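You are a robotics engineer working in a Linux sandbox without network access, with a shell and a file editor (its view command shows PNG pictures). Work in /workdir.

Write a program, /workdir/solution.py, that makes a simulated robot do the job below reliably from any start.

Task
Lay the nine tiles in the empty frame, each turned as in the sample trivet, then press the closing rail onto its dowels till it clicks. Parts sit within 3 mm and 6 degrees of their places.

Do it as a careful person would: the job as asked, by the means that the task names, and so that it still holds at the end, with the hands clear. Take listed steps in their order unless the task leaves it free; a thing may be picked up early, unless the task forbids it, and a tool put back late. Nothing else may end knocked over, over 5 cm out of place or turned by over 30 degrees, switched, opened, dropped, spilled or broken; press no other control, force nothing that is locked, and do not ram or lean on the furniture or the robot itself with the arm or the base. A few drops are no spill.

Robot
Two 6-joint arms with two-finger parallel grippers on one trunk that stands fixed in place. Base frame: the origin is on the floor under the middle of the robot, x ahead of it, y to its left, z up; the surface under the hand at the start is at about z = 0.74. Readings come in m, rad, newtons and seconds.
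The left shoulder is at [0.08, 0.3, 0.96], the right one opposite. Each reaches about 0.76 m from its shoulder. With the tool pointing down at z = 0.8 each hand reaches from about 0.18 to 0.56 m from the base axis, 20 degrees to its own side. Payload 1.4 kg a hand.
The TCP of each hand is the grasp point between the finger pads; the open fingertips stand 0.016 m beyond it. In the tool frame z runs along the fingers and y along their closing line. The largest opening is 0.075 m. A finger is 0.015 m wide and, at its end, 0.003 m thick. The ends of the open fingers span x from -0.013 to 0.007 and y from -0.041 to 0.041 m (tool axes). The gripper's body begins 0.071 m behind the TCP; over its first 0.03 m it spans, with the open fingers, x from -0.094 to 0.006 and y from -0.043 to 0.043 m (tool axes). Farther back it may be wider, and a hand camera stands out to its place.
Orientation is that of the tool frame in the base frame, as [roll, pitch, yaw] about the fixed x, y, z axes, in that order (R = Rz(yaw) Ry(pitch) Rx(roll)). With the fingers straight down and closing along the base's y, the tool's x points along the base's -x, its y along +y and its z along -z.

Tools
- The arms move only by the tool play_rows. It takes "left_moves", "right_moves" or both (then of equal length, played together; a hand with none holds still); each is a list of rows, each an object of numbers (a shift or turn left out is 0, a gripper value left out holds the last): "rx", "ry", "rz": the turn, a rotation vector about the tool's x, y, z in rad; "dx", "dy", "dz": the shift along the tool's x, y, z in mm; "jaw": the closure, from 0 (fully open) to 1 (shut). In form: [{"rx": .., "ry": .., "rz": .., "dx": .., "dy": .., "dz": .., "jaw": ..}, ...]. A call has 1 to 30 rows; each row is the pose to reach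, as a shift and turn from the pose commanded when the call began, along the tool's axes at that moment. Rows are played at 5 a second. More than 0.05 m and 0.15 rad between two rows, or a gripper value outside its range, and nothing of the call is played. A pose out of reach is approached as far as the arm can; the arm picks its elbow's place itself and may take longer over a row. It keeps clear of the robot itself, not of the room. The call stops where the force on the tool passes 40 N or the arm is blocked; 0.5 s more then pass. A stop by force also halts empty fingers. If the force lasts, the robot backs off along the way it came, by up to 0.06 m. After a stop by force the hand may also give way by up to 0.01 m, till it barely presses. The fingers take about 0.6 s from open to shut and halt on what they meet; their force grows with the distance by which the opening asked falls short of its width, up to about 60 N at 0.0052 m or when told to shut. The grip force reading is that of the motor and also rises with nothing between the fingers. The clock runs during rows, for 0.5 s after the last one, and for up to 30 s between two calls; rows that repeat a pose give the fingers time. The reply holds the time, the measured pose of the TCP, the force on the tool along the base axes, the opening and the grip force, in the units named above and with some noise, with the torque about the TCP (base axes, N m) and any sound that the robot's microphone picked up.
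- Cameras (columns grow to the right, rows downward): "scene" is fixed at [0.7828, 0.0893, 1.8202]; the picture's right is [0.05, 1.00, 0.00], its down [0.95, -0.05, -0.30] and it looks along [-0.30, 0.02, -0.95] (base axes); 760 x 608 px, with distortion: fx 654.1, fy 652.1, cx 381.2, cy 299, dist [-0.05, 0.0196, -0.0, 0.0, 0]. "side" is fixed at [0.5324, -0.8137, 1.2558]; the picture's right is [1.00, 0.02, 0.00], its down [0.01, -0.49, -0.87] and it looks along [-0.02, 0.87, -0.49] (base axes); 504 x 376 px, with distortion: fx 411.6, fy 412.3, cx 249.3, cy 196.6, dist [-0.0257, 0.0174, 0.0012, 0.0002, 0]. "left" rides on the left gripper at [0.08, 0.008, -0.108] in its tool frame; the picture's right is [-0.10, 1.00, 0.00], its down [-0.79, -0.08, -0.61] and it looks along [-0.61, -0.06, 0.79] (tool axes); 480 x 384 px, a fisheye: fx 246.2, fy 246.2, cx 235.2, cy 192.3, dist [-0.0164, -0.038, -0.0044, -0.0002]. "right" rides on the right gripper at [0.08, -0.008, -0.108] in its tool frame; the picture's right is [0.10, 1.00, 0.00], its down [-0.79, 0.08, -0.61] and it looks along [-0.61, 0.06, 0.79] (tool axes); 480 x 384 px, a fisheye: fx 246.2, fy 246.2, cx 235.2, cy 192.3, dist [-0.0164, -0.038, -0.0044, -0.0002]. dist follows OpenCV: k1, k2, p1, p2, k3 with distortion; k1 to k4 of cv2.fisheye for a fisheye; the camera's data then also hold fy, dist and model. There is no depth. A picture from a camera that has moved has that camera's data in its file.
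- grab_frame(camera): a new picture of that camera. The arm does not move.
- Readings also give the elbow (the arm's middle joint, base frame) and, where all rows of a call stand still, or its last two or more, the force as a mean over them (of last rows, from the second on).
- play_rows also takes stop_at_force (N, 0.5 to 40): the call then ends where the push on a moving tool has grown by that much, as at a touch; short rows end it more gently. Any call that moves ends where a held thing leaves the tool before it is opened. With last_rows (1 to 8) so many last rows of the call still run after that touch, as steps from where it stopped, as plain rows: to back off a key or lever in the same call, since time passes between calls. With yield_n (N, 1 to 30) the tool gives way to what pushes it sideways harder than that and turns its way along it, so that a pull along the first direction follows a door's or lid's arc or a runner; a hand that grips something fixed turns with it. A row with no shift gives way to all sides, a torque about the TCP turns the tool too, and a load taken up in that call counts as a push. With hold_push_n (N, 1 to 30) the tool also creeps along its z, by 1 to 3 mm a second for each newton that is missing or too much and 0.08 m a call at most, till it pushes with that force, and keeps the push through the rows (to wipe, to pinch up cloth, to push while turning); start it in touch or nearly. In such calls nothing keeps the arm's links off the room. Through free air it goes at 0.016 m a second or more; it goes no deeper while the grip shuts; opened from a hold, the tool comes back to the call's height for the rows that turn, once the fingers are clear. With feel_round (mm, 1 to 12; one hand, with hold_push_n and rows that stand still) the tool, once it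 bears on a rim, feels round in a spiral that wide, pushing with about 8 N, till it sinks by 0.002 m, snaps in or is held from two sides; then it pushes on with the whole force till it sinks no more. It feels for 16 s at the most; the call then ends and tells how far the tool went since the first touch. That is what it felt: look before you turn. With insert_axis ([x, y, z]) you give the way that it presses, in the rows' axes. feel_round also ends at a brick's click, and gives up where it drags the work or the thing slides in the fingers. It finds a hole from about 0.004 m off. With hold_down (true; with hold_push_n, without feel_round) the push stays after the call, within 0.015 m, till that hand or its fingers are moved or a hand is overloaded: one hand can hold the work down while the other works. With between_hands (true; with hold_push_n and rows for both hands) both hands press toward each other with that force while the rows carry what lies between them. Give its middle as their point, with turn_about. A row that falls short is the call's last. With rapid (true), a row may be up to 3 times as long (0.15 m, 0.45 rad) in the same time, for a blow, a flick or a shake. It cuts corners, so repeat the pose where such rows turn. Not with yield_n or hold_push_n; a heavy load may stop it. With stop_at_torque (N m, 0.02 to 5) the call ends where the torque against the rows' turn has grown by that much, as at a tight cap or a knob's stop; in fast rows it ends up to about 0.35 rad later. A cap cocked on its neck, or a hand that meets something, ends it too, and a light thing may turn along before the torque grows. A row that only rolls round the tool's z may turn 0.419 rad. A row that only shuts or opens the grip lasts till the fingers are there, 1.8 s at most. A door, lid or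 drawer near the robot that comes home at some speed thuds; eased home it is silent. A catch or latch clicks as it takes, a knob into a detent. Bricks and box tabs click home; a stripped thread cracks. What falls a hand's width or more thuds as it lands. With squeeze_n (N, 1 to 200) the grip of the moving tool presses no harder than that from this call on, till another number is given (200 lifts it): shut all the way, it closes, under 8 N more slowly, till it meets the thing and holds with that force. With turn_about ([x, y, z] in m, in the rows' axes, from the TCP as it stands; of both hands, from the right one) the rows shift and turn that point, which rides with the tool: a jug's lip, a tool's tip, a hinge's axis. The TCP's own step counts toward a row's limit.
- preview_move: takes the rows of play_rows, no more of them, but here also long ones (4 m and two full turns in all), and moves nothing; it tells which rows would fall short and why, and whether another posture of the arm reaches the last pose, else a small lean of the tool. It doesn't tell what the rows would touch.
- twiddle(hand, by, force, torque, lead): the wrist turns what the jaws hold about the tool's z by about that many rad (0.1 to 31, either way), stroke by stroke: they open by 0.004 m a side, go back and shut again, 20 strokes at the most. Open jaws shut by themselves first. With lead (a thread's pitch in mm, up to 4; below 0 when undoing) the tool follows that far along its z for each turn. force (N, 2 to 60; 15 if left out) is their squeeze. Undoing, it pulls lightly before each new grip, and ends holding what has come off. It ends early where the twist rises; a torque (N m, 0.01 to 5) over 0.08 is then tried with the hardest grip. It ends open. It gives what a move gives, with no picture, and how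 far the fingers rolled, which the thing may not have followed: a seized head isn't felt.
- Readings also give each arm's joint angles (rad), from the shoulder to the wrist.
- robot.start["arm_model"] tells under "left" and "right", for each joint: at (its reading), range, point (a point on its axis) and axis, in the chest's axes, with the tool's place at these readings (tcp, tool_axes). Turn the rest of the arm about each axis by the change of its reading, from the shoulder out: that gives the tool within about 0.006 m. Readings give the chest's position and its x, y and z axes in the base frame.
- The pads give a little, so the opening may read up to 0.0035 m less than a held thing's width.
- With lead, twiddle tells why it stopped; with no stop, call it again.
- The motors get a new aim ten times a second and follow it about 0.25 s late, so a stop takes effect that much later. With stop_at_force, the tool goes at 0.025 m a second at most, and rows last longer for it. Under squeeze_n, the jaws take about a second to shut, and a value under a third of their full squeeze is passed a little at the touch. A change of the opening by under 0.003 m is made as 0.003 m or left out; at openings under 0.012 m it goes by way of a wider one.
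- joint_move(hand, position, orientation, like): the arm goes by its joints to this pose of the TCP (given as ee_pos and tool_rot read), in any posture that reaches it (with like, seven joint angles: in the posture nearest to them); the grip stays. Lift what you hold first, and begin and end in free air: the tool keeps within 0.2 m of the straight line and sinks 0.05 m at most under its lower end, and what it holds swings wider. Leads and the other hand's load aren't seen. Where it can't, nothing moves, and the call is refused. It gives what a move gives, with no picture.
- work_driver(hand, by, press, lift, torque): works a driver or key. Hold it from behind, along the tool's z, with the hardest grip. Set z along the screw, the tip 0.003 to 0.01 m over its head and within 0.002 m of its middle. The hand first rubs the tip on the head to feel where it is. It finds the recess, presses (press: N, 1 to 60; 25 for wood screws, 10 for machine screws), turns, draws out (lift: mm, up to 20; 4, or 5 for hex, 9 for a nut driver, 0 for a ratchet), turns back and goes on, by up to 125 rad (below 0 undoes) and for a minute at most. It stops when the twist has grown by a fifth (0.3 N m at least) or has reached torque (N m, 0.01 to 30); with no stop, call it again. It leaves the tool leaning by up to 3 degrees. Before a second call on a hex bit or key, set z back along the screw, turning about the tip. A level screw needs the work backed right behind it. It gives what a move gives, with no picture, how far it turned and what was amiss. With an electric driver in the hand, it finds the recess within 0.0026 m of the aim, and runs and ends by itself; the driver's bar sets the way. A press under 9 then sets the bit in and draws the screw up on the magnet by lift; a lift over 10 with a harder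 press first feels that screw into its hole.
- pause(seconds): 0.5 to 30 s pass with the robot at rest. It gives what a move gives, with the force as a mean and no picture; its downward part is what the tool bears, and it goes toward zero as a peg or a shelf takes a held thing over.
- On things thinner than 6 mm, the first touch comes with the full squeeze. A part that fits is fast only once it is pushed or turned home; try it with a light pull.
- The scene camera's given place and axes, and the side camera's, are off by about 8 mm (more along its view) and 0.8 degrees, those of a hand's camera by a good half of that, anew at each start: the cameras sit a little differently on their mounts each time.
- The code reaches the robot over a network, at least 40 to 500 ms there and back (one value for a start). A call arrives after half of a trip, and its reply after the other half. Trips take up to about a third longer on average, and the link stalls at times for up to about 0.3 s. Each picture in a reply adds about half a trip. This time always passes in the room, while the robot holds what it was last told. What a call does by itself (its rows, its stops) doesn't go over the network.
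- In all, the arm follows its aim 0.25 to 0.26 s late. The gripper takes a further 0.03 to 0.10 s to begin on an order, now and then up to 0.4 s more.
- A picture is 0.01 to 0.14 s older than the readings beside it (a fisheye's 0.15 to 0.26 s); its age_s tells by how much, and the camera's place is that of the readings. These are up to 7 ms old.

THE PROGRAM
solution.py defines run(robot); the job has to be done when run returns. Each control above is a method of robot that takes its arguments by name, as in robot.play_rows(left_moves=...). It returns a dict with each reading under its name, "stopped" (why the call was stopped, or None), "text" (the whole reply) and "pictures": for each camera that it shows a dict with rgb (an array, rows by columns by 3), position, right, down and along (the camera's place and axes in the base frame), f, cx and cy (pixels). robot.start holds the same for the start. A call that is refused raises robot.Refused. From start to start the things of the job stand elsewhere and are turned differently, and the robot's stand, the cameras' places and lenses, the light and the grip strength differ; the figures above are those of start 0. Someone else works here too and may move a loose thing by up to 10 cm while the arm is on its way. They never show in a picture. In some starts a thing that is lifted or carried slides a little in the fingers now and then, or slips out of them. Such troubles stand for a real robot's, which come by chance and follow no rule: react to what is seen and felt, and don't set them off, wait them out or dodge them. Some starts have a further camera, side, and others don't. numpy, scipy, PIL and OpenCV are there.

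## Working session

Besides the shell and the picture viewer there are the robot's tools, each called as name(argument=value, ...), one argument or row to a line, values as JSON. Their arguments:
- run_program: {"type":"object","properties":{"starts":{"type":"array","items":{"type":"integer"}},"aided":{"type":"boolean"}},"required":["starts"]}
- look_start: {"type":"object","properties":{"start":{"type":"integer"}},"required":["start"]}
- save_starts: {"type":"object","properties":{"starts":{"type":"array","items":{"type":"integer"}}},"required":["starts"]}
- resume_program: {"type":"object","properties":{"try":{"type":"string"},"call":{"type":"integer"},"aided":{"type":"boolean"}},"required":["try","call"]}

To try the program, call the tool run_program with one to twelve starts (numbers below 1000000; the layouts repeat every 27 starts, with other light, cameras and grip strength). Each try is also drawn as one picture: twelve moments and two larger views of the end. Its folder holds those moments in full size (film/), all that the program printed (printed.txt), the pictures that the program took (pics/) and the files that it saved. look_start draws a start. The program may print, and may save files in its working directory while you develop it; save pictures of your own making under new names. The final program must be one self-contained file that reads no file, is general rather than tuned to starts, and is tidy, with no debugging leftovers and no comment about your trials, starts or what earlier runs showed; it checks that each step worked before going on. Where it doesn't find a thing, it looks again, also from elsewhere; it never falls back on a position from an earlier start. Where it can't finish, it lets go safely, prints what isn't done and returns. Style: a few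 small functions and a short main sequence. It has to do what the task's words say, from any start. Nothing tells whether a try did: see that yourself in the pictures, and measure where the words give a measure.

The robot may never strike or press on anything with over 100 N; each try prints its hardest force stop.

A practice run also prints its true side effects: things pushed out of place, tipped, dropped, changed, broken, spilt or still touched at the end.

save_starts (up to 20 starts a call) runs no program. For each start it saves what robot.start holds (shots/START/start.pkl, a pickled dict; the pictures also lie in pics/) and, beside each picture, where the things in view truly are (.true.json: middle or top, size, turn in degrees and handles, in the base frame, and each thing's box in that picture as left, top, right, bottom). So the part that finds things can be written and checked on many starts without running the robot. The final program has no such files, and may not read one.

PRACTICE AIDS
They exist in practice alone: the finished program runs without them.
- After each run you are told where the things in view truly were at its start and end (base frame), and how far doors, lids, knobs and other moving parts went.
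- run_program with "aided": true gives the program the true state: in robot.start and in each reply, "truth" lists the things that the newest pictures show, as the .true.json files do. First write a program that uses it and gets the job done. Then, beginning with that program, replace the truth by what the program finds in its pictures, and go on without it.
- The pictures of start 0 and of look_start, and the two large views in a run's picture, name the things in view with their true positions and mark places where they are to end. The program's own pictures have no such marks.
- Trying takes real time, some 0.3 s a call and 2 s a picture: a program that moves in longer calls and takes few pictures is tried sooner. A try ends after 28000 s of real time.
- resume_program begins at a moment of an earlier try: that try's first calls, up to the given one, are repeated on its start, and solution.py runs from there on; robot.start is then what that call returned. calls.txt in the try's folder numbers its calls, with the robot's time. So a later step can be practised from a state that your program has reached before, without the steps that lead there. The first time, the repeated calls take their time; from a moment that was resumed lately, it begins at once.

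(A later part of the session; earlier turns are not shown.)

```bash
cd /workdir; cat src/a_geom.py src/b_things.py src/c_vision.py
```

```text
"""Lays nine tiles in a trivet frame as in the sample, then presses the closing rail onto its dowels.

The fixed camera maps the table. All close work is steered by the hand cameras, which measure the
things against the fingers. Tiles go in row by row from the back wall: each is set down a little
short of its cell, where there is room for the fingers, and is then pushed home with the fingertips.
"""
import itertools
from contextlib import suppress
from dataclasses import dataclass, replace

import cv2
import numpy as np
from scipy import fft, ndimage
from scipy.spatial.transform import Rotation

MM = 0.001
DEG = np.pi / 180
QUARTER = np.pi / 2


class Failed(Exception):
    """A step did not work."""


# ---------------------------------------------------------------- poses (4 x 4 matrices)

def shift(x=0.0, y=0.0, z=0.0):
    pose = np.eye(4)
    pose[:3, 3] = x, y, z
    return pose


def turn(x=0.0, y=0.0, z=0.0):
    pose = np.eye(4)
    pose[:3, :3] = cv2.Rodrigues(np.array([x, y, z], float))[0]
    return pose


def inv(pose):
    return np.linalg.inv(pose)


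def norm(vectors):
    return np.linalg.norm(vectors, axis=-1)


def apply(pose, points):
    return np.asarray(points) @ pose[:3, :3].T + pose[:3, 3]


def twist(pose):
    """The shift and the rotation vector of a pose."""
    return np.r_[pose[:3, 3], Rotation.from_matrix(pose[:3, :3]).as_rotvec()]


def untwist(six):
    return shift(*six[:3]) @ turn(*six[3:])


def difference(goal, pose):
    """The shift and the turn, along the base axes, that lead from pose to goal."""
    return np.r_[goal[:3, 3] - pose[:3, 3], twist(goal @ inv(pose))[3:]]


def pose_of(position, axes):
    pose = shift(*position)
    pose[:3, :3] = Rotation.from_matrix(np.transpose(axes)).as_matrix()
    return pose


def yaw_of(pose):
    return np.arctan2(pose[1, 0] - pose[0, 1], pose[0, 0] + pose[1, 1])


def tilt_of(pose):
    return np.arccos(np.clip(pose[2, 2], -1, 1))


def apart(one, other):
    return norm(one[:2, 3] - other[:2, 3])


def level(pose, z):
    """The same place and yaw, lying flat at height z."""
    return shift(pose[0, 3], pose[1, 3], z) @ turn(z=yaw_of(pose))


def above(pose, height):
    return shift(z=height) @ pose


def wrap(angle, period=2 * np.pi):
    return (angle + period / 2) % period - period / 2


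def between(corners, count):
    parts = (np.arange(count)[:, None] + 0.5) / count
    return (corners[:-1, None] + parts * np.diff(corners, axis=0)[:, None]).reshape(-1, corners.shape[1])


# ---------------------------------------------------------------- the things and their looks

TABLE = 0.74
THICK = 11 * MM
FLOOR = 10 * MM
PITCH = 51 * MM
DOWEL = 85 * MM
ROW_STOPS = {1: 51 * MM, 0: 0.8 * MM, -1: -49.3 * MM}
CELLS = [(row, column) for row in (1, 0, -1) for column in (1, -1, 0)]

GREY, PINE, WALNUT, CLAY, BLACK = (135, 135, 125), (190, 150, 90), (85, 55, 40), (125, 85, 60), (20, 15, 10)
BLUE, WHITE, YELLOW, RED, GREEN = (35, 65, 135), (215, 215, 195), (215, 170, 30), (175, 70, 35), (55, 120, 65)


def ring(x, y, radii):
    angles = np.arange(len(radii)) * 2 * np.pi / len(radii)
    return np.c_[x + radii * np.cos(angles), y + radii * np.sin(angles)]


def disc(x, y, radius):
    return ring(x, y, np.full(int(20 + 1.5 * radius), radius))


def mirrored(*half):
    return np.array([*half, *((-x, y) for x, y in half[::-1] if x)], float)


class Shape:
    """Boxes (low corner, high corner, top colour, side colour) and marks on the first one's top, in mm."""

    def __init__(self, name, boxes, marks=(), period=2 * np.pi, margin=0.0, agreement=0.45):
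        self.name, self.period, self.margin, self.agreement = name, period, margin, agreement
        self.boxes = [(np.array(low) * MM, np.array(high) * MM, top, 0.7 * np.array(side))
                      for low, high, top, side in boxes]
        self.radius = max(norm(corner[:2]) for box in self.boxes for corner in box[:2])
        low, high = np.array(boxes[0][0][:2]), np.array(boxes[0][1][:2])
        self.paint = np.full((*(np.round(10 * (high - low)).astype(int)[::-1] + 1), 3), boxes[0][2], np.uint8)
        samples = [sample for box in boxes for sample in self.box_edges(*box[:2])]
        for colour, outline in marks:
            cv2.fillPoly(self.paint, [np.round(160 * (outline - low)).astype(np.int32)], colour, shift=4)
            samples += [(np.r_[point, 0], np.r_[along, 0]) for point, along in self.mark_edges(outline)
                        if np.all((point > low + 1.5) & (point < high - 1.5))]
        self.points, self.along = np.transpose(samples, (1, 0, 2)) * MM

    @staticmethod
    def box_edges(low, high):
        for axis, side, z in itertools.product((0, 1), (low, high), (low[2], high[2])):
            for value in np.linspace(low[axis] + 2, high[axis] - 2, int((high[axis] - low[axis]) / 6) + 3):
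                point = np.array([side[0], side[1], z], float)
                point[axis] = value
                yield point, np.eye(3)[axis]

    @staticmethod
    def mark_edges(outline):
        for corner, side in zip(outline, np.roll(outline, -1, 0) - outline):
            for part in np.linspace(0, 1, int(norm(side) / 4) + 3)[1:-1]:
                yield corner + part * side, side / norm(side)


def tile_shape(name, colour, marks, period=2 * np.pi):
    return Shape(name, [((-25, -25, -11), (25, 25, 0), colour, CLAY)], marks, period)


TILES = [
    tile_shape('blue tile', BLUE, [
        *((colour, disc(-25, -25, r)) for colour, r in ((WHITE, 42), (BLUE, 37.2), (WHITE, 25.3), (GREEN, 15))),
        *((YELLOW, disc(x, y, 2.75)) for x, y in ((4.7, -15.45), (-2.95, -2.95), (-15.45, 4.7))),
        (WHITE, np.array([(5.8, 5.8), (17.4, 10.1), (20.8, 20.8), (10.1, 17.4)]))]),
    tile_shape('yellow tile', YELLOW, [
        (WHITE, mirrored((25, 13.8), (25, 25))), (BLUE, mirrored((25, 17), (25, 25))),
        (WHITE, mirrored((8.1, -25), (15.2, -7.8), (0, 12))), (RED, mirrored((4, -25), (9.55, -8.3), (0, 5.7))),
        (BLUE, disc(18.6, 6.2, 2.65)), (BLUE, disc(-18.6, 6.2, 2.65))]),
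    tile_shape('green tile', GREEN, [
        (WHITE, ring(0, 0, np.tile([24.2, 12], 8))), (RED, disc(0, 0, 7.5)), (YELLOW, disc(0, 0, 2.9))], QUARTER),
]
RAIL = Shape('rail', [((-93.5, -8.5, -11), (93.5, 8.5, 0), WALNUT, WALNUT)],
             [(BLACK, disc(85, 0, 3.3)), (BLACK, disc(-85, 0, 3.3))], np.pi, margin=12 * MM, agreement=0.3)
RAIL_ON_EDGE = Shape('rail', [((-93.5, -5.5, -17), (93.5, 5.5, 0), WALNUT, WALNUT)], (), np.pi, 12 * MM, 0.8)
WALL_BOXES = [((76.5, -93.8, 0), (93.8, 93.8, 6), WALNUT, WALNUT), ((-76, 76.5, 0), (76.5, 93.8, 6), WALNUT, WALNUT),
              ((-76, -93.8, 0), (76.5, -76.5, 6), WALNUT, WALNUT)]
FRAME = Shape('frame', [((-93.8, -93.8, -8), (93.8, 93.8, 0), PINE, PINE), *WALL_BOXES], margin=2 * MM, agreement=0.6)
WALLS = Shape('walls', WALL_BOXES + [((-88, y - 3, 0), (-82, y + 3, 10), PINE, PINE) for y in (85, -85)])
EASEL = Shape('easel', [((-165, -120, -60), (110, 120, 5), WALNUT, WALNUT)])
EASEL_TILT = 55 * DEG
RAIL_SEAT = shift(-DOWEL, 0, THICK) @ turn(z=QUARTER)


def off_seat(pose):
    """How far the right and the left hole of a rail, posed in the frame's axes, are from their places at home."""
    holes = apply(pose, [(DOWEL, 0, 0), (-DOWEL, 0, 0)])
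    return norm(holes[holes[:, 1].argsort()] - [(-DOWEL, -DOWEL, THICK), (-DOWEL, DOWEL, THICK)])


@dataclass(eq=False)
class Thing:
    """The pose is that of the middle of the top; the frame's is on its floor, with x toward the back wall."""
    shape: Shape
    pose: np.ndarray

    def moved(self, motion):
        return Thing(self.shape, motion @ self.pose)


# ---------------------------------------------------------------- seeing

OPPONENT = np.array([[0.4, 0.4, 0.4], [0.7, -0.7, 0], [0.4, 0.4, -0.8]], np.float32).T
FREE = np.array([0.02, 0.02, 0.02, 0.1, 0.1, 0.1])
FLAT = np.array([0.02, 0.02, 1e-5, 1e-4, 1e-4, 0.1])
PLAY = np.array([1 * MM, 1 * MM, 1e-5, 1e-4, 1e-4, 0.02])


def project(picture, points):
    """Pixels of points given in the camera's own axes."""
    x, y, z = np.moveaxis(points, -1, 0)
    k = picture['dist']
    if picture['model'] == 'fisheye':
        r = np.hypot(x, y) + 1e-12
        angle = np.minimum(np.arctan2(r, z), 1.3)
        scale = angle * np.polyval([*k[::-1], 1], angle ** 2) / r
        u, v = x * scale, y * scale
    else:
        x, y = x / z, y / z
        r2 = x * x + y * y
        scale = np.polyval([k[4], k[1], k[0], 1], r2)
        u = x * scale + 2 * k[2] * x * y + k[3] * (r2 + 2 * x * x)
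        v = y * scale + 2 * k[3] * x * y + k[2] * (r2 + 2 * y * y)
    return np.stack([picture['f'] * u + picture['cx'], picture['fy'] * v + picture['cy']], -1)


def sample(image, pixels):
    return cv2.remap(image, pixels.astype(np.float32), None, cv2.INTER_LINEAR)


def normals(pixels, ahead):
    along = ahead - pixels
    return np.c_[along[:, 1], -along[:, 0]] / (norm(along)[:, None] + 1e-12)


def camera_pose(picture):
    return pose_of(picture['position'], [picture['right'], picture['down'], picture['along']])


class View:
    """A picture, the camera's pose and the part of the picture that nothing hides."""

    def __init__(self, picture, pose):
        self.picture, self.pose = picture, pose
        self.image = picture['rgb'].astype(np.float32) @ OPPONENT
        self.clear = np.ones(self.image.shape[:2], np.float32)
        if picture['model'] == 'fisheye':
            v, u = np.indices(self.clear.shape)
            self.clear[np.hypot(u - picture['cx'], v - picture['cy']) > 0.93 * picture['f']] = 0

    def pixels(self, points):
        return project(self.picture, apply(inv(self.pose), points))

    def rays(self, pixels):
        c = self.picture
        undistort = cv2.fisheye.undistortPoints if c['model'] == 'fisheye' else cv2.undistortPoints
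        matrix = np.array([[c['f'], 0, c['cx']], [0, c['fy'], c['cy']], [0, 0, 1.0]])
        flat = undistort(pixels.reshape(-1, 1, 2).astype(float), matrix, np.array(c['dist'], float))[:, 0]
        return np.c_[flat, np.ones(len(flat))] @ self.pose[:3, :3].T

    def hide(self, outline):
        """Leaves out what lies within a closed outline in space."""
        pixels = self.pixels(between(np.r_[outline, outline[:1]], 8))
        polygon = [np.round(pixels).astype(np.int32)]
        cv2.fillPoly(self.clear, polygon, 0)
        cv2.polylines(self.clear, polygon, True, 0, 3)

    def hide_thing(self, thing):
        for low, high, _, _ in thing.shape.boxes:
            corners = apply(thing.pose, list(itertools.product(*zip(low, high))))
            hull = cv2.convexHull(self.pixels(corners).astype(np.float32), returnPoints=False)
            self.hide(corners[hull[:, 0]])


def cast(origin, rays, things):
    """The colour that each ray meets, and after how many of its lengths."""
    colour, depth = np.full((len(rays), 3), GREY, np.float32), np.full(len(rays), np.inf)
    for thing in things:
        start, ways = apply(inv(thing.pose), origin), (rays @ thing.pose[:3, :3]).T + 1e-12
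        for index, (low, high, top, side) in enumerate(thing.shape.boxes):
            one, other = (low - start)[:, None] / ways, (high - start)[:, None] / ways
            entries = np.minimum(one, other)
            entry = entries.max(0)
            hit = np.flatnonzero((entry < np.maximum(one, other).min(0)) & (entry > 0) & (entry < depth))
            depth[hit], colour[hit] = entry[hit], side
            hit = hit[entries[2, hit] == entry[hit]]
            u, v = np.round(1e4 * ((start - low)[:2, None] + ways[:2, hit] * entry[hit])).astype(int)
            colour[hit] = top if index else thing.shape.paint[v, u]
    return colour @ OPPONENT, depth


def plane_grid(plane, half, step):
    x, y = (np.arange(-round(h / step), round(h / step) + 1) * step for h in np.broadcast_to(half, 2))
    return apply(plane, np.stack(np.meshgrid(x, y, 0.0, indexing='ij'), -1)[:, :, 0])


def template(things, plane, eye, step):
    """How the things look on the plane from eye, and which part of that counts."""
    shape = things[0].shape
    grid = plane_grid(plane, shape.radius + shape.margin, step / 2)[:-1, :-1]
    colour, depth = cast(eye, grid.reshape(-1, 3) - eye, things)
    covered = (depth < (np.inf if shape.margin else 1 + 1e-6)).reshape(grid.shape[:2])
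    mask = (ndimage.distance_transform_edt(~covered) * step / 2 <= shape.margin).astype(np.float32)
    colour = cv2.GaussianBlur(colour.reshape(grid.shape), (0, 0), 2)
    keep = slice((len(grid) // 2) % 2, None, 2)
    return colour[keep, keep], mask[keep, keep]


def likeness(view, plane, half, step, templates, tint=1):
    """The correlation of each template with the picture at each place of the plane, and those places."""
    size = len(templates[0][1])
    grid = plane_grid(plane, np.asarray(half) + size // 2 * step, step)
    pixels = view.pixels(grid)
    spacing = np.median(norm(np.diff(pixels, axis=1)))
    seen = sample(cv2.GaussianBlur(view.image, (0, 0), 0.3 + 0.6 * spacing), pixels)
    shape = [fft.next_fast_len(n, True) for n in seen.shape[:2]]
    rows, columns = np.array(seen.shape[:2]) - size + 1

    def spectra(colour, weight):
        colour = colour * np.float32(tint)
        layers = np.dstack([np.ones_like(weight), (colour ** 2).sum(2), colour]) * weight[..., None]
        return fft.rfft2(np.moveaxis(layers, 2, 0), shape)

    picture, scores = spectra(seen, sample(view.clear, pixels)), []
    for colour, mask in templates:
        model = spectra(colour, mask).conj()
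        sums = fft.irfft2(np.array([*(picture * model[0]), *(picture[0] * model[1:]),
                                    (picture[2:] * model[2:]).sum(0)]), shape)[:, :rows, :columns]
        count = np.maximum(sums[0], 1)
        spread = [np.maximum(sums[i] - (sums[i + 1:i + 4] ** 2).sum(0) / count, 0) + 40 * count for i in (1, 5)]
        shared = sums[9] - (sums[2:5] * sums[6:9]).sum(0) / count
        scores.append(shared / np.sqrt(spread[0] * spread[1]) * np.minimum(1, count / mask.sum() / 0.4))
    return np.array(scores), grid[size // 2:size // 2 + rows, size // 2:size // 2 + columns]


def candidates(view, thing, half, swing, riders=(), tint=1):
    """Yields (score, pose) where the thing may lie, within half of its place and swing of its yaw."""
    shape, plane = thing.shape, thing.pose
    step = min(max(2 * MM, shape.radius / 30), 4 * MM)
    pace = 2.5 * step / shape.radius
    count = int(min(swing, shape.period / 2) / pace + 0.5)
    spins = [turn(z=yaw) for yaw in np.arange(-count, count + 1) * pace]
    eye = view.pose[:3, 3] if np.max(half) < 0.2 else apply(plane, [0, 0, 10.0])
    templates = [template([t.moved(plane @ spin @ inv(plane)) for t in (thing, *riders)], plane, eye, step)
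                 for spin in spins]
    scores, places = likeness(view, plane, half, step, templates, tint)
    best = scores.max(0)
    peaks = np.argwhere((best == ndimage.maximum_filter(best, 11)) & (best > 0.4))
    for i, j in sorted(peaks, key=lambda peak: -best[tuple(peak)]):
        yield best[i, j], shift(*places[i, j] - plane[:3, 3]) @ plane @ spins[scores[:, i, j].argmax()]


def find_edges(view, group, others, scale):
    """Seeks the edges of a group of things in the picture, each across its expected place.

    Gives, for the edge points that should show: their thing's number, their place on it, where they were found,
    their normals and their weights.
    """
    eye, scene = view.pose[:3, 3], [*group, *others]
    parts = [np.c_[thing.shape.points, thing.shape.along][::1 if thing is group[0] else 3] for thing in group]
    owners = np.repeat(np.arange(len(group)), [len(part) for part in parts])
    own, along = np.hsplit(np.vstack(parts), 2)
    points, ahead = (place(group, owners, own + reach * along) for reach in (0, 0.1))
    pixels = view.pixels(points)
    across = normals(pixels, view.pixels(ahead))
    lines = pixels[:, None] + across[:, None] * (np.arange(36)[:, None] - 17.5) * scale / 2
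    keep = np.flatnonzero((sample(view.clear, lines[:, 14:22]).min(1) > 0.99)
                          & (cast(eye, points - eye, scene)[1] > 0.995))
    if len(keep) < 12:
        return None
    wanted = cast(eye, view.rays(lines[keep, 10:26]), scene)[0].reshape(-1, 16, 3)
    shows = norm(wanted[:, 9] - wanted[:, 6]) > 25
    if shows.sum() < 12:
        return None
    keep = keep[shows]
    wanted = np.diff(ndimage.gaussian_filter1d(wanted[shows], 2.0, axis=1, mode='nearest'), axis=1)
    seen = np.diff(sample(cv2.GaussianBlur(view.image, (0, 0), 0.6 * scale), lines[keep]), axis=1)
    seen = np.lib.stride_tricks.sliding_window_view(seen, 15, axis=1)
    score = np.einsum('nsck,nkc->ns', seen, wanted / norm(norm(wanted))[:, None, None])
    score /= np.sqrt((seen ** 2).sum((2, 3)) + 30)
    peak = (score[:, 1:-1] - 0.0006 * (np.arange(19) - 9) ** 2).argmax(1) + 1
    before, top, after = (score[np.arange(len(peak)), peak + i] for i in (-1, 0, 1))
    offset = peak - 10 + np.clip((after - before) / np.maximum(4 * top - 2 * (before + after), 1e-6), -1, 1)
    found = pixels[keep] + across[keep] * offset[:, None] * scale / 2
    return owners[keep], own[keep], found, across[keep], top ** 2 * (top > 0.6)


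def place(group, owners, points):
    """Points, each given in the axes of one thing of the group, in the base frame."""
    poses = np.array([thing.pose for thing in group])[owners]
    return np.einsum('nij,nj->ni', poses[:, :3, :3], points) + poses[:, :3, 3]


def displaced(group, twists):
    """The group, moved as a whole by the first twist, and each further thing also by a twist of its own."""
    motion = group[0].pose @ untwist(twists[0]) @ inv(group[0].pose)
    return [group[0].moved(motion), *(Thing(rider.shape, motion @ rider.pose @ untwist(own))
                                      for rider, own in zip(group[1:], twists[1:]))]


def fit(view, thing, others=(), riders=(), slack=FREE, scales=(3, 2, 1.4, 1, 1)):
    """The pose that brings the edges of a thing and its riders onto those in the picture, and the share that agree."""
    group, stiffness = [thing, *riders], np.r_[slack, np.tile(PLAY, len(riders))] ** -2
    x, numbers = np.zeros((len(group), 6)), np.arange(len(group))[:, None]
    for scale in scales:
        edges = find_edges(view, displaced(group, x), others, scale)
        if edges is None:
            return thing.pose, 0.0
        owners, points, found, across, weight = edges
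        nudges = [0, *(1e-5 * axis * which for which in (numbers == 0, numbers > 0) for axis in np.eye(6))]
        miss, *nudged = [((view.pixels(place(displaced(group, x + nudge), owners, points)) - found) * across).sum(1)
                         for nudge in nudges[:13 if riders else 7]]
        slopes = (np.array(nudged) - miss) / 1e-5
        slope = np.vstack([slopes[:6], *(slopes[6:] * (owners == number) for number in numbers[1:])])
        for width in (4, 2, 1, 0.7, 0.5, 0.5):
            trust = slope * weight / (1 + (miss / (width * scale)) ** 2) ** 2 / scale ** 2
            change = -np.linalg.solve(trust @ slope.T + np.diag(stiffness), trust @ miss + x.ravel() * stiffness)
            x, miss = x + change.reshape(-1, 6), miss + change @ slope
    return thing.pose @ untwist(x[0]), np.mean((np.abs(miss) < 0.8) & (weight > 0))


def guesses(view, thing, half, swing, riders):
    """Poses to try: the expected one, and for each likely place, one for a moved thing and one for a turned camera."""
    yield thing.pose
    eye = view.pose[:3, 3]
    for _, pose in itertools.islice(candidates(view, thing, half, swing, riders), 3):
        yield pose
        if apart(pose, thing.pose) > 12 * MM:
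            one, other = thing.pose[:3, 3] - eye, pose[:3, 3] - eye
            yield shift(*eye) @ turn(*np.cross(one / norm(one), other / norm(other))) @ shift(*-eye) @ thing.pose


def locate(view, thing, others=(), riders=(), half=15 * MM, swing=6 * DEG, slack=FREE):
    """The thing's pose in the view, sought at and round its expected one; None if it does not show there."""
    best, least = None, thing.shape.agreement
    for guess in guesses(view, thing, half, swing, riders):
        carried = [rider.moved(guess @ inv(thing.pose)) for rider in riders]
        pose, agreement = fit(view, Thing(thing.shape, guess), others, carried, slack)
        if agreement > least:
            best, least = pose, agreement + 0.02
        if agreement > 0.75:
            break
    return best
```

```bash
cd /workdir; cat src/d_arm.py src/e_map.py
```

```text
# ---------------------------------------------------------------- the arms

OPENING = 75 * MM
TIP = 16 * MM
FINGER = MM * np.array([(-42.7, 0, -35.7), (-26.8, 0, -11.3), (-18.1, 0, 2.6), (-6, 0, 15.7), (3.7, 0, 15.7),
                        (6, 0.8, 13.7), (6, 1.9, 12.3), (6, 6.4, -12.9), (6, 14.3, -31.9), (6, 23, -53)])
FINGER_ROOT = MM * np.array([(6, 25, -70), (-65, 0, -70)])
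PALM = MM * np.array([(10, -70, -66), (10, 70, -66), (10, 70, -160), (10, -70, -160)])
JOINTS = [0, 1, 3, 4, 5, 6]
STICTION = np.array([3.5, 15, 6, 11, 6.5, 6]) * 1e-3
SPARE = np.array([0.05, 0.08, 0.27, 0.06, 0.06, 0.08])
SCATTER = np.array([1.3, 3, 3.5, 4, 2.5, 2]) * 1e-3


def fingers(outline, gap):
    """An outline of one finger, placed on both, in the tool's axes."""
    one = outline + [0, gap / 2, 0]
    return one, one * [1, -1, 1]


def find_mount(picture, nominal, gap):
    """The camera's true place on the hand, from the dark outline of the fingers in its picture."""
    grey = np.log(cv2.GaussianBlur(picture['rgb'].astype(np.float32).mean(2), (0, 0), 0.8) + 10)
    one, other = fingers(between(FINGER, 4), gap)
    points = apply(inv(nominal), np.r_[one, other[::-1]])
    pixels = project(picture, points)
    outward = normals(pixels, pixels + np.vstack([np.gradient(side, axis=0) for side in np.split(pixels, 2)]))
    best = np.zeros(3)
    for step, count, width in ((1.5, 11, 2.5), (0.5, 4, 1.3), (0.15, 4, 1.0)):
        trials = best + np.array(list(itertools.product(range(-count, count + 1), repeat=3))) * step * MM * [1, 1, 1.5]
        pixels = project(picture, points - trials[:, None])
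        contrast = np.tanh(2 * (sample(grey, pixels + width * outward) - sample(grey, pixels - width * outward))).mean(1)
        best = trials[contrast.argmax()]
    return nominal @ shift(*best), contrast.max()


def pointing(lean, roll=0.0):
    """The tool's turn with the fingers down and leaning toward x, the hand camera behind them."""
    return turn(y=-lean) @ turn(z=roll) @ turn(y=np.pi)


class Arm:
    """One arm. Poses are true ones: the readings, put right by what the hand camera has measured."""

    def __init__(self, robot, name):
        self.robot, self.name, self.reading = robot, name, robot.start
        model, chest = robot.start['arm_model'][name], np.array(robot.start['chest position'])
        self.zero = np.array(model['at'])[JOINTS]
        self.limits = np.array(model['range'])[JOINTS].T + [[0.05], [-0.05]]
        self.limits[0, 2] = 0.45
        self.pivots = np.array(model['point'])[JOINTS] + chest
        self.axes = np.array(model['axis'])[JOINTS] / norm(np.array(model['axis'])[JOINTS])[:, None]
        self.home = pose_of(chest + model['tcp'], model['tool_axes'])
        self.base = self.pivots[0]
        self.bias, self.doubt = np.zeros(9), np.diag(np.r_[[0.015, 0.015, 0.005], DEG * np.array([1, 1, 1, 3, 3, 3])] ** 2)
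        self.rest_shift, self.rest_turn = np.zeros(3), np.eye(4)
        self.sag, self.stiction = np.zeros(6), STICTION
        self.note(robot.start)
        self.mount, self.contrast = inv(self.read_pose) @ camera_pose(robot.start['pictures'][name]), 0.0
        self.aim, self.load = self.joints, None

    # ---- kinematics

    def chain(self, joints):
        """The tool's pose at these joint angles, and how it moves with each of them."""
        pose, axes, pivots = np.eye(4), np.zeros((6, 3)), np.zeros((6, 3))
        for i, (axis, pivot, angle) in enumerate(zip(self.axes, self.pivots, joints - self.zero)):
            axes[i], pivots[i] = pose[:3, :3] @ axis, apply(pose, pivot)
            step = turn(*axis * angle)
            step[:3, 3] = pivot - step[:3, :3] @ pivot
            pose = pose @ step
        pose = pose @ self.home
        return pose, np.c_[np.cross(axes, pose[:3, 3] - pivots), axes].T

    def solve(self, goal, joints, low, high):
        """The joint angles that come nearest to the goal, and whether they reach it."""
        weight, last = np.array([1, 1, 1, 0.2, 0.2, 0.2]), np.inf
        for _ in range(40):
            pose, slope = self.chain(joints)
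            miss, slope = weight * difference(goal, pose), weight[:, None] * slope
            if norm(miss) < 2e-5 or abs(last - norm(miss)) < 0.01 * norm(miss):
                break
            for _ in range(2):
                step = slope.T @ np.linalg.solve(slope @ slope.T + 2e-5 * np.eye(6), miss)
                slope = slope * np.where(step < 0, joints > low, joints < high)
            joints, last = np.clip(joints + step * min(1, 0.5 / np.abs(step).max()), low, high), norm(miss)
        return joints, norm(miss) < 3e-4

    def true_pose(self, joints):
        return shift(*self.bias[:3] + self.rest_shift) @ self.chain(joints + self.bias[3:])[0] @ self.rest_turn

    def joints_for(self, pose, guess=None, spare=0.0):
        """The joint readings for a true pose, and whether the arm reaches it with the spare angles left."""
        goal = shift(*-self.bias[:3] - self.rest_shift) @ pose @ inv(self.rest_turn)
        if guess is None:
            x, y = goal[:2, 3] - self.base[:2]
            side, mirror = apply(turn(z=-np.arctan2(y, x)), goal[:3, 1]), self.axes[0, 2]
            guess = np.array([mirror * np.arctan2(y, x), 0.8, 1.4, 0.8, QUARTER, mirror * np.arctan2(*side[:2])])
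        low, high = self.limits + self.bias[3:]
        joints, reached = self.solve(goal, guess + self.bias[3:], low + spare, high - spare)
        return joints - self.bias[3:], reached

    def distance(self, pose):
        return norm(pose[:2, 3] - self.base[:2])

    def bearing(self, pose):
        return np.arctan2(*(pose[:2, 3] - self.base[:2])[::-1])

    def reaches(self, *poses):
        """Whether the arm gets to all these poses, with the hand clear of the robot itself."""
        for pose in poses:
            joints, reached = self.joints_for(pose, spare=SPARE)
            tool = self.chain(joints)[0]
            folded = self.distance(tool @ shift(*BULK[0, :3])) < 0.1
            if not reached or folded or room(KEEP_OUT, tool, [ROBOT_STAND]) < 0:
                return False
        return True

    # ---- readings and calibration

    def note(self, reply):
        self.reading = reply
        self.gap = reply[self.name + '_finger_gap']
        self.read_pose = shift(*reply[self.name + '_ee_pos'])
        self.read_pose[:3, :3] = Rotation.from_euler('xyz', reply[self.name + '_tool_rot']).as_matrix()
        self.joints = self.solve(self.read_pose, np.array(reply[self.name + '_joint angles'])[JOINTS], -9, 9)[0]

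    @property
    def pose(self):
        return self.true_pose(self.joints)

    def correct(self, pose):
        """Takes in a measured pose of the tool: learns the joints' offsets and keeps the rest as it is here."""
        self.rest_shift, self.rest_turn = np.zeros(3), np.eye(4)
        slope = np.c_[np.eye(6)[:, :3], self.chain(self.joints + self.bias[3:])[1]]
        self.doubt += np.diag(np.r_[[0.5 * MM] * 3, [0.05 * DEG] * 6] ** 2)
        noise = np.diag(np.array([4 * MM, 4 * MM, 2 * MM, DEG, DEG, 1.5 * DEG]) ** 2)
        gain = self.doubt @ slope.T @ inv(slope @ self.doubt @ slope.T + noise)
        self.bias = self.bias + gain @ difference(pose, self.pose)
        self.doubt = self.doubt - gain @ slope @ self.doubt
        model = self.pose
        self.rest_shift = pose[:3, 3] - model[:3, 3]
        self.rest_turn[:3, :3] = model[:3, :3].T @ pose[:3, :3]

    def call(self, control, **arguments):
        try:
            self.note(getattr(self.robot, control)(**arguments))
        except self.robot.Refused as refusal:
            raise Failed(f'the {self.name} arm: {refusal}') from None

    def photograph(self):
        return self.robot.grab_frame(camera=self.name)['pictures'][self.name]

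    def measure_mount(self):
        """Takes the camera's place from a new picture if the fingers stand out better than before."""
        picture = self.photograph()
        mount, contrast = find_mount(picture, inv(self.read_pose) @ camera_pose(picture), self.gap)
        if contrast > self.contrast:
            self.mount, self.contrast = mount, contrast

    def view(self):
        """A new picture from the hand camera, without the gripper's own parts."""
        view, pose = View(self.photograph(), self.pose @ self.mount), self.pose
        for outline in fingers(np.r_[FINGER, FINGER_ROOT], self.gap):
            view.hide(apply(pose, outline))
        view.hide(apply(pose, PALM))
        return view

    # ---- motion

    def play(self, aims, jaw=None, **options):
        """Plays rows to the joint aims, in as many calls as it takes."""
        for first in range(0, len(aims), 30):
            chunk, origin = aims[first:first + 30], inv(self.chain(self.aim)[0])
            steps = [twist(origin @ self.chain(aim)[0]) * [1e3, 1e3, 1e3, 1, 1, 1] for aim in chunk]
            rows = [dict(zip(('dx', 'dy', 'dz', 'rx', 'ry', 'rz'), step.tolist())) for step in steps]
            if jaw is not None:
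                rows[0]['jaw'] = jaw
            self.call('play_rows', **{self.name + '_moves': rows}, **options)
            self.aim = chunk[-1]
            if self.reading['stopped']:
                self.aim = self.joints
                raise Failed(f"the {self.name} arm stopped: {self.reading['stopped']}")
            if 'out of reach' in self.reading['text']:
                self.aim = self.joints
                with suppress(Failed):
                    self.jump(self.joints)

    def jump(self, joints):
        """Goes by the joints to these angles, which also makes the robot's aim known."""
        pose = self.chain(joints)[0]
        self.call('joint_move', hand=self.name, position=pose[:3, 3].tolist(), like=np.insert(joints, 2, 0).tolist(),
                  orientation=Rotation.from_matrix(pose[:3, :3]).as_euler('xyz').tolist())
        self.aim = joints

    def follow(self, path, free=True, **options):
        """Leads the joints through the path. Each is aimed ahead by its friction, which is learnt in free air."""
        aims = [self.aim]
        for here, there in zip([self.joints, *path], path):
            ways = np.sign(there - here)
            lead = self.sag + ways * self.stiction
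            for aim in [here + lead] * (len(aims) == 1) + [there + lead]:
                step = twist(inv(self.chain(aims[-1])[0]) @ self.chain(aim)[0])
                count = 2 + int(max(norm(step[:3]) / 0.045, norm(step[3:]) / 0.135))
                aims += list(np.linspace(aims[-1], aim, count)[1:])
        self.play(aims[1:] + aims[-1:], **options)
        short = np.clip(path[-1] - self.joints, -0.012, 0.012) * np.abs(ways) * free
        self.sag = np.clip(self.sag + 0.35 * short, -0.02, 0.02)
        self.stiction = np.clip(self.stiction + 0.1 * ways * short, 0.5 * STICTION, 1.6 * STICTION)

    def nudge(self, goal, tolerance):
        """A small move. Joints move in jerks, so only those are used that do more good than harm."""
        miss = difference(goal, self.pose) / tolerance
        slope = self.chain(self.joints + self.bias[3:])[1] / tolerance[:, None]
        options = []
        for used in list(itertools.product((0, 1), repeat=6))[1:]:
            step = np.linalg.lstsq(slope * used, miss, rcond=None)[0] * used
            options.append((norm(miss - slope @ step) ** 2 + ((slope * used * SCATTER) ** 2).sum(), step))
        self.follow([self.joints + min(options, key=lambda option: option[0])[1]])

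    def way(self, joints, goal):
        """Joint angles along a line to the goal, straight except near the shoulder, with the lean changing evenly."""
        end, path = self.joints_for(goal)[0], []
        start, goal = self.true_pose(joints), self.true_pose(end)
        least = min(0.3, self.distance(start), self.distance(goal))
        count = int(max(norm(goal[:3, 3] - start[:3, 3]) / 0.022, np.abs(end - joints).max() / 0.07)) + 2
        for part in (1 - np.cos(np.arange(1, count) * np.pi / count)) / 2:
            guess, blend = joints + part * (end - joints), start + part * (goal - start)
            pose = self.true_pose(guess)
            pose = pose @ turn(*np.cross(blend[2, :3] / norm(blend[2, :3]), pose[2, :3]))
            pose[:3, 3] = blend[:3, 3]
            pose[:2, 3] += (pose[:2, 3] - self.base[:2]) * max(0, least / self.distance(pose) - 1)
            path.append(self.joints_for(pose, guess)[0])
        return path + [end]

    def move(self, *goals, **options):
        if norm(difference(goals[-1], self.true_pose(self.joints_for(goals[-1])[0]))[:3]) > 15 * MM:
            raise Failed(f'the {self.name} arm does not reach a place')
        path = [self.joints]
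        for goal in goals:
            path += self.way(path[-1], goal)
        self.follow(path[1:], **options)

    def is_at(self, goal, tolerance):
        return np.all(np.abs(difference(goal, self.pose)) < tolerance)

    def settle(self, goal, tolerance):
        if not self.is_at(goal, 5 * tolerance):
            self.move(goal)
        for _ in range(6):
            if not self.is_at(goal, tolerance):
                self.nudge(goal, tolerance)

    def set_gap(self, gap, **options):
        if abs(gap - self.gap) > 2 * MM:
            self.play([self.aim] * 3, jaw=float(np.clip(1 - gap / OPENING, 0, 1)), **options)


# ---------------------------------------------------------------- what lies where

def read_sample(view, guess):
    """The sample's pose and, for each cell, its tile and that tile's quarter turns; None if it does not show well."""
    kinds = [(shape, turns) for shape in TILES for turns in range(round(shape.period / QUARTER))]
    above, readings = np.array([0, 0, 10.0]), []
    templates = [template([Thing(shape, turn(z=turns * QUARTER))], np.eye(4), above, PITCH / 20)
                 for shape, turns in kinds]
    for stretch in np.linspace(-0.15, 0.15, 21):
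        plane = shift(*stretch * (guess[:3, 3] - view.pose[:3, 3])) @ guess
        scores, places = likeness(view, plane, (0.22, 0.25), PITCH / 20, templates)
        total = sum(np.roll(scores.max(0), (-20 * row, -20 * column), (0, 1)) for row, column in CELLS)[20:-20, 20:-20]
        i, j = np.array(np.unravel_index(total.argmax(), total.shape)) + 20
        readings.append((total.max(), shift(*places[i, j] - plane[:3, 3]) @ plane,
                         {(row, column): scores[:, i + 20 * row, j + 20 * column] for row, column in CELLS}))
    _, pose, cells = max(readings, key=lambda reading: reading[0])
    if min(scores.max() for scores in cells.values()) < 0.55:
        return None
    return pose, {cell: kinds[scores.argmax()] for cell, scores in cells.items()}


class Table:
    """The map of the table: the frame, the sample, the loose things and the tiles that are laid."""

    def __init__(self):
        self.frame, self.easel, self.pattern = None, None, None
        self.loose, self.laid, self.rail = [], {}, None
        self.clicked, self.closed, self.disturbed = False, False, False
        self.mishaps, self.tried, self.misses, self.pushes = 0, [], [], []

    def place(self, cell):
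        """Where a cell's tile belongs, in the frame's axes."""
        return shift(cell[0] * PITCH, cell[1] * PITCH, THICK) @ turn(z=self.pattern[cell][1] * QUARTER)

    def laid_tiles(self):
        return [tile.moved(self.frame.pose) for tile in self.laid.values()]

    def laid_things(self):
        return self.laid_tiles() + ([self.rail.moved(self.frame.pose)] if self.rail else [])

    def things(self, but=None):
        return [thing for thing in (self.frame, *self.laid_things(), *self.loose) if thing is not but]

    def suits(self, tile, cell):
        """Whether a tile is the cell's kind, is turned its way and lies in line to be pushed or spread into it."""
        miss = difference(inv(self.frame.pose) @ tile.pose, self.place(cell))
        return (tile.shape is self.pattern[cell][0] and -40 * MM < miss[0] < 5 * MM and abs(miss[1]) < 14 * MM
                and abs(wrap(miss[5], tile.shape.period)) < 10 * DEG)

    def adopt(self, thing, cell):
        self.loose.remove(thing)
        if thing.shape is RAIL:
            self.rail = thing.moved(inv(self.frame.pose))
        else:
            self.laid[cell] = thing.moved(inv(self.frame.pose))

    def shortfall(self, cell):
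        """How far a laid tile's nearest corner sticks out in front of its row."""
        pose = self.laid[cell].pose
        return ROW_STOPS[cell[0]] - pose[0, 3] + 25 * MM * max(0, abs(wrap(yaw_of(pose), QUARTER)) - 0.5 * DEG)

    def short_cells(self):
        return [cell for cell in self.foremost() if self.shortfall(cell) > 1.2 * MM and self.pushes.count(cell) < 5]

    def is_narrow(self, row):
        outer = [self.laid[cell].pose[1, 3] for cell in ((row, 1), (row, -1)) if cell in self.laid]
        return len(outer) == 2 and (row, 0) not in self.laid and outer[0] - outer[1] < 101.8 * MM

    def strays(self):
        return [thing for thing in self.loose if self.in_frame(thing.pose, 20 * MM)]

    def foremost(self):
        """The laid cells that have no tile in front of them."""
        return [(row, column) for row, column in self.laid if (row - 1, column) not in self.laid]

    def grudge(self, arm, tool):
        """A cost for taking hold as in an earlier step that may not have worked."""
        return sum(0.4 for other, pose in self.tried
                   if other is arm and apart(pose, tool) < 0.01 and norm(difference(pose, tool)[3:]) < 6 * DEG)

    def open_cells(self):
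        """The cells that can be filled now: rows from the back, and in a row the middle last."""
        left = [cell for cell in CELLS if cell not in self.laid]
        return [cell for cell in left if cell[0] == left[0][0] and abs(cell[1]) == abs(left[0][1])]

    def missing(self, shape):
        """How many things of this shape are still to be put in and are not on the map."""
        wanted = [self.pattern[cell][0] for cell in CELLS if cell not in self.laid] + [RAIL] * (not self.rail)
        return wanted.count(shape) - sum(thing.shape is shape for thing in self.loose)

    def in_frame(self, pose, margin=0.0):
        return np.abs((inv(self.frame.pose) @ pose)[:2, 3]).max() < FRAME.boxes[0][1][0] + margin

    def resting(self, shape, pose):
        """The pose of a thing that lies flat at this place."""
        return level(pose, TABLE + FLOOR * self.in_frame(pose) - shape.boxes[0][0][2])

    def find_frame(self, view):
        """Puts the frame on the map if the view shows it, leaving out the shadow behind its back wall."""
        guess, half = (self.frame, 0.13) if self.frame else (Thing(FRAME, shift(0.5, 0, TABLE + FLOOR)), (0.3, 0.5))
        score, pose = next(candidates(view, guess, half, 0.5, self.laid_things()), (0, None))
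        if score > 0.66:
            view.hide(apply(pose, MM * np.array([(86, -100, 0), (112, -100, 0), (112, 100, 0), (86, 100, 0)])))
            self.frame = Thing(FRAME, pose)
            self.frame.pose = fit(view, self.frame, riders=self.laid_things(), slack=FLAT)[0]
        return self.frame is not None

    def find_sample(self, view):
        reading = read_sample(view, shift(0.25, 0, 0.12) @ self.frame.pose @ turn(y=-EASEL_TILT))
        if reading:
            self.easel, self.pattern = Thing(EASEL, reading[0]), reading[1]
        return self.pattern is not None

    def find_loose(self, view, thorough=False):
        """Puts what the view shows on the map. Things that it does not show stay, as far as their number allows."""
        for thing in (self.easel, *([] if thorough else self.laid_tiles())):
            view.hide_thing(thing)
        for shape in [*TILES, RAIL]:
            known = [thing for thing in self.loose if thing.shape is shape]
            self.loose = [thing for thing in self.loose if thing.shape is not shape]
            if shape is RAIL:
                view.hide_thing(Thing(WALLS if thorough else FRAME, self.frame.pose))
            for thing in [*self.sightings(view, shape), *known] if self.missing(shape) > 0 else ():
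                if self.missing(shape) > 0 and not any(is_same(thing, other) for other in self.things()):
                    self.loose.append(thing)

    def sightings(self, view, shape):
        """The things of this shape that the view shows, the clearest first."""
        plane, found = shift(0.5, 0, TABLE + THICK), []
        tint = (0.25, 3, 0.5) if shape is RAIL else 1
        for score, pose in itertools.islice(candidates(view, Thing(shape, plane), (0.34, 0.66), np.pi, tint=tint), 10):
            pose, agreement = fit(view, Thing(shape, pose), slack=FLAT, scales=(1.5, 1))
            agreement -= 0.25 * sum(apart(pose, other) < 0.02 for other in self.misses)
            shown = sample(view.clear, view.pixels(apply(pose, shape.points))[None]).mean()
            if score > 0.55 and shown > 0.7 and (is_brown(view, pose) and score + agreement > 0.95 if shape is RAIL
                                                 else score + agreement > 1.15):
                found.append((score + agreement, Thing(shape, self.resting(shape, pose))))
        return [thing for _, thing in sorted(found, key=lambda sighting: -sighting[0])]


def is_same(one, other):
    return (one.shape is other.shape and apart(one.pose, other.pose) < 0.03
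            and abs(wrap(yaw_of(one.pose) - yaw_of(other.pose), one.shape.period)) < 20 * DEG)


def is_brown(view, pose):
    """Whether a rail at this pose is redder than the table beside it, as shadows and the robot's parts are not."""
    strip = plane_grid(pose, (0.07, 0.02), 0.005)
    light, red, _ = np.median(sample(view.image, view.pixels(strip)), axis=0).T
    redness = red / (light + 10)
    return redness[4] > max(redness[0], redness[-1]) + 0.02
```

```bash
cd /workdir; cat src/f_plan.py
```

```text
# ---------------------------------------------------------------- planning

LEANS = DEG * np.array([20, 10, 30, 0, 38, -10])
LIFT = 45 * MM
COCKED = 4.5 * MM
SECTIONS = MM * np.array([(15.7, -6, 2.5), (2.6, -18, 4), (-11.3, -27, 6.4), (-35.7, -43, 16), (-55, -94, 24)])
BULK = MM * np.array([(88, 8, -119, 20), (88, -8, -119, 20), (-44, 0, -100, 48), (-44, 0, -150, 45), (-44, 0, -210, 55)])
KEEP_OUT = MM * np.array([(x, side * y, z, radius) for side in (1, -1) for x, y, z, radius in
                          ((0, 40, 15, 57), (0, 40, -70, 60), (-61, 27, -40, 76), (70, 0, -119, 79))])
ROBOT_STAND = Thing(Shape('stand', [((-150, -450, 0), (145, 450, 70), BLACK, BLACK)]), shift(z=TABLE))


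@dataclass
class Step:
    """One thing to do, and the skill that does it. The grip is the tool's pose in the axes of the thing."""
    skill: callable
    arm: Arm
    thing: Thing
    grip: np.ndarray
    goal: np.ndarray = None
    cell: tuple = None
    rested: bool = False


def hand_balls(gap):
    """The hand's outline as balls (x, y, z, radius) in the tool's axes."""
    z, front, thick = np.r_[SECTIONS[:1], between(SECTIONS, 3)].T
    one = np.vstack([np.c_[x + 0 * z, y + 0 * z, z] for x in (front, 6 * MM) for y in (0, thick)])
    return np.r_[np.pad(np.vstack(fingers(one, gap)), ((0, 0), (0, 1))), BULK]


def room(balls, pose, things):
    """The least distance between the balls, placed at pose, and the things."""
    least = 1.0
    for thing in things:
        points = apply(inv(thing.pose) @ pose, balls[:, :3])
        for low, high, _, _ in thing.shape.boxes:
            outside = np.maximum(low - points, points - high)
            least = min(least, (norm(np.maximum(outside, 0)) + np.minimum(outside.max(1), 0) - balls[:, 3]).min())
    return least


def obstacles(table, pose, but):
    """What is in the way at this place. Within the frame, its floor does not count."""
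    frame = Thing(WALLS, table.frame.pose) if table.in_frame(pose) else table.frame
    return [frame, *(thing for thing in table.things(but) if thing is not table.frame)]


def hand_room(table, pose, gap, but=None):
    over_table = (apply(pose, BULK[:, :3])[:, 2] - BULK[:, 3]).min() - TABLE
    return min(over_table - 8 * MM, room(hand_balls(gap), pose, obstacles(table, pose, but)),
               room(hand_balls(gap), pose, [table.easel]) - 10 * MM)


def tips_at(x, depth, lean, roll=0.0):
    """The tool's pose with the fingertips at x and their lowest corner at a depth below zero."""
    return shift(x, 0, 5 * MM * abs(np.sin(lean)) - depth) @ pointing(lean, roll) @ shift(z=-TIP)


def grip_depth(grip):
    """How far the fingertips reach below the top of the thing."""
    return -apply(grip, FINGER)[:, 2].min()


def width_of(shape):
    return 2 * shape.boxes[0][1][1]


def grips(shape):
    """The ways to hold a thing, the best first."""
    if shape is RAIL:
        return [turn(z=side * np.pi) @ tips_at(x * MM, depth * MM, lean) for lean in np.sort(LEANS[:-1])
                for x, depth in ((0, 6), (-35, 7), (35, 7), (-65, 7), (0, 3.2)) for side in range(2)]
    return [turn(z=side * QUARTER) @ tips_at(-13 * MM, 7 * MM, lean) for lean in LEANS for side in range(4)]


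def pusher(lean):
    """The grip in which the front edges of the fingers touch a tile's near face."""
    tool = tips_at(0, 5.5 * MM, lean)
    edge = apply(tool, FINGER[3::-1])
    return shift(-25 * MM - max(edge[0, 0], np.interp(0, edge[:, 2], edge[:, 0]))) @ tool


def launch_of(cell):
    """Where a tile is lowered: outer ones a finger's room from the wall, middle ones half way into their gap."""
    return shift(ROW_STOPS[cell[0]] - (5 if cell[1] else 28) * MM, cell[1] * 42.5 * MM, THICK)


def reaching(table, arms, choices, *poses):
    """The first arm and grip that serve at all these poses in the frame, with room to rise."""
    for grip, arm in itertools.product(choices, sorted(arms, key=lambda arm: arm.distance(table.frame.pose))):
        tools = [table.frame.pose @ pose @ grip for pose in poses]
        if arm.reaches(*tools, above(tools[-1], LIFT)):
            return arm, grip
    raise Failed('no arm reaches a place in the frame')


def holds_at(table, arms, thing, pose):
    """The (arm, grip number) pairs that can take or leave the thing at this pose, and what each costs."""
    costs = {}
    for number, grip in enumerate(grips(thing.shape)):
        tool = pose @ grip
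        near = [arm for arm in arms if 0.15 < arm.distance(tool) < 0.68]
        space = hand_room(table, tool, width_of(thing.shape) + 10 * MM, thing) if near else 0
        for arm in near if space > 2 * MM else ():
            if arm.reaches(tool, above(tool, LIFT)):
                costs[arm, number] = 0.003 * number + 30 * max(0, 12 * MM - space) + table.grudge(arm, tool)
    return costs


def free_spots(table, thing):
    """Poses on the table with room round them, where a thing can be put down to be taken anew."""
    spots, others = [], table.things(thing) + [ROBOT_STAND]
    reach = thing.shape.radius + (20 if thing.shape is RAIL else 30) * MM
    for target in ((0.32, 0), (0.36, -0.2), (0.36, 0.2)):
        grid = plane_grid(shift(*target, TABLE + 5 * MM), (0.12, 0.12), 0.02).reshape(-1, 3)
        for place in sorted(grid, key=lambda point: norm(point[:2] - target)):
            if room(np.array([[0, 0, 0, reach]]), shift(*place), others) > 0:
                spots.append(table.resting(thing.shape, shift(*place)))
                break
    return [spot @ turn(z=yaw + 1e-3) for spot in spots for yaw in np.arange(0, 2 * np.pi, QUARTER)]


def last_steps(table, arms, thing, cell):
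    """The steps that put a tile in its cell or the rail on its dowels, with their costs, by (arm, grip number)."""
    if cell:
        goals = [launch_of(cell) @ turn(z=table.pattern[cell][1] * QUARTER + yaw)
                 for yaw in np.arange(0, 2 * np.pi - 0.1, thing.shape.period)]
    else:
        goals = [RAIL_SEAT, RAIL_SEAT @ turn(z=np.pi)]
    steps = {}
    for (number, grip), goal, arm in itertools.product(enumerate(grips(thing.shape)), goals, arms):
        tool = table.frame.pose @ goal @ grip
        suits = (goal @ grip)[1, 1] > 0.9 if cell else tilt_of(tool) > 155 * DEG and abs(grip[0, 3]) < 0.02
        if suits and arm.reaches(tool, above(tool, LIFT), shift(8 * MM) @ tool):
            steps[arm, number] = 0.0, Step(lay_tile if cell else set_rail, arm, thing, grip, goal, cell)
    return steps


def relay_steps(table, thing, spots, onward=None):
    """The steps that leave the thing at a spot from which one of the onward steps can be made."""
    steps = {}
    for spot, holds in spots:
        costs = [0] if onward is None else [onward[hold][0] + holds[hold] for hold in holds.keys() & onward.keys()]
        for (arm, number), cost in holds.items() if costs else ():
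            cost += 1 + min(costs) + 0.5 * apart(spot, table.frame.pose)
            if cost < steps.get((arm, number), [np.inf])[0]:
                steps[arm, number] = cost, Step(put_down, arm, thing, grips(thing.shape)[number], spot)
    return steps


def first_steps(table, arms, things, cell, aside=False):
    """The (cost, step) pairs that start one of these things on its way to a cell, to the dowels or aside."""
    starts = [(thing, holds_at(table, arms, thing, thing.pose)) for thing in things]
    ahead, spots = None if aside else last_steps(table, arms, things[0], cell), None
    for _ in range(4 * any(holds for _, holds in starts)):
        options = [(ahead[hold][0] + holds[hold] + apart(thing.pose, table.frame.pose), replace(ahead[hold][1], thing=thing))
                   for thing, holds in starts for hold in holds if hold in (ahead or ())]
        if options:
            return options
        spots = spots or [(spot, holds_at(table, arms, things[0], spot)) for spot in free_spots(table, things[0])]
        ahead = relay_steps(table, things[0], spots, ahead)
    return []


def slides(table, arms, thing):
    """The (cost, pose) pairs for the places that a thing can slide to, the handiest first."""
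    outline = np.pad(thing.shape.points[thing.shape.points[:, 2] < 0] * [1, 1, 0.3], ((0, 0), (0, 1)))
    others, ends = [table.easel, *obstacles(table, thing.pose, thing)], []
    for angle, length in itertools.product(np.arange(0, 360, 20) * DEG, (0.03, 0.06, 0.09, 0.13)):
        way = np.array([np.cos(angle), np.sin(angle)])
        space = min(room(outline, shift(*far * way) @ thing.pose, others) for far in np.arange(length, 0.005, -0.015))
        end = shift(*length * way) @ thing.pose
        awkward = (max(0, min(arm.distance(end) for arm in arms) - 0.53) + max(0, 0.3 - end[0, 3])
                   + 0.1 * table.in_frame(end, thing.shape.radius))
        ends.append((awkward + 0.2 * length + 8 * max(0, 12 * MM - space), end))
    return sorted(ends, key=lambda slide: slide[0])


def drag_steps(table, arms, thing):
    """The (cost, step) pairs that slide a thing with closed fingertips: a tile by its top, the rail from behind."""
    options, ends = [], slides(table, arms, thing)[:24]
    for arm, lean, roll in itertools.product(arms, DEG * np.array([25, 0, 40, 50, 56]), (QUARTER, -QUARTER)):
        for cost, end in ends:
            way = (inv(thing.pose) @ end)[:2, 3] / apart(thing.pose, end)
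            x, y = np.clip(apply(inv(thing.pose), arm.base)[:2], -12 * MM, 12 * MM)
            point = shift(3 * x, -np.sign(way[1]) * 20 * MM) if thing.shape is RAIL else shift(x, y)
            grip = point @ turn(z=arm.bearing(thing.pose) - yaw_of(thing.pose)) @ tips_at(0, 0, lean, roll)
            tools = [thing.pose @ grip, end @ grip]
            if ((thing.shape is not RAIL or abs(way[1]) > 0.8) and arm.distance(tools[0]) < 0.74
                    and min(hand_room(table, tool, 0, thing) for tool in tools) > 3 * MM
                    and arm.reaches(*tools, above(tools[0], 30 * MM))):
                options.append((cost + 0.02 * lean + table.grudge(arm, tools[0]), Step(drag, arm, thing, grip, end)))
                break
    return options


def closing_step(table, arms):
    """The press on a rail that is on both its dowels, or the swing of an end that is not."""
    if not table.rail:
        return None
    skill, place, yaws = press_rail, shift(*RAIL_SEAT[:3, 3]), [0]
    ends = off_seat(table.rail.pose)
    if ends.max() > COCKED:
        skill, place, yaws = swing_rail, shift(0, np.sign(ends[1] - ends[0]) * 0.065, 5 * MM) @ place, [QUARTER, -QUARTER]
    choices = [turn(z=yaw) @ tips_at(0, 0, lean * DEG) for lean in (0, 8, 16, 24, 32) for yaw in yaws]
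    arm, grip = reaching(table, arms, choices, place)
    return Step(skill, arm, table.frame, place @ grip)


def mending_step(table, arms):
    """A push for a laid tile that is short of its cell, or the spreading of a row that has no room for its middle."""
    if table.strays():
        return None
    for cell in table.short_cells():
        tile = table.laid[cell].moved(table.frame.pose)
        x, y = table.laid[cell].pose[:2, 3]
        arm, grip = reaching(table, arms, map(pusher, LEANS[[2, 0, 4, 1]]),
                             shift(x - 10 * MM, y, THICK), shift(ROW_STOPS[cell[0]], y, THICK))
        return Step(push_home, arm, tile, grip, cell=cell)
    for row in ROW_STOPS:
        if table.is_narrow(row):
            place = shift(ROW_STOPS[row], 0, THICK)
            arm, grip = reaching(table, arms, [tips_at(4 * MM, 6 * MM, lean) for lean in LEANS], place)
            return Step(spread_row, arm, table.frame, place @ grip, cell=(row, 0))
    return None


def moving_step(table, arms):
    """The best step that clears the frame of a stray thing, or else brings on a tile, or at last the rail."""
    strays = table.strays() if table.open_cells() or table.short_cells() else []
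    needs = [(cell, [thing for thing in table.loose if thing.shape is (table.pattern[cell][0] if cell else RAIL)])
             for cell in table.open_cells() or [None]]
    needs = [(None, strays[:1])] if strays else [(cell, things) for cell, things in needs if things]
    options = [option for cell, things in needs for option in first_steps(table, arms, things, cell, bool(strays))]
    options = options or [option for _, things in needs for thing in things for option in drag_steps(table, arms, thing)]
    return min(options, key=lambda option: option[0], default=(0, None))[1]
```

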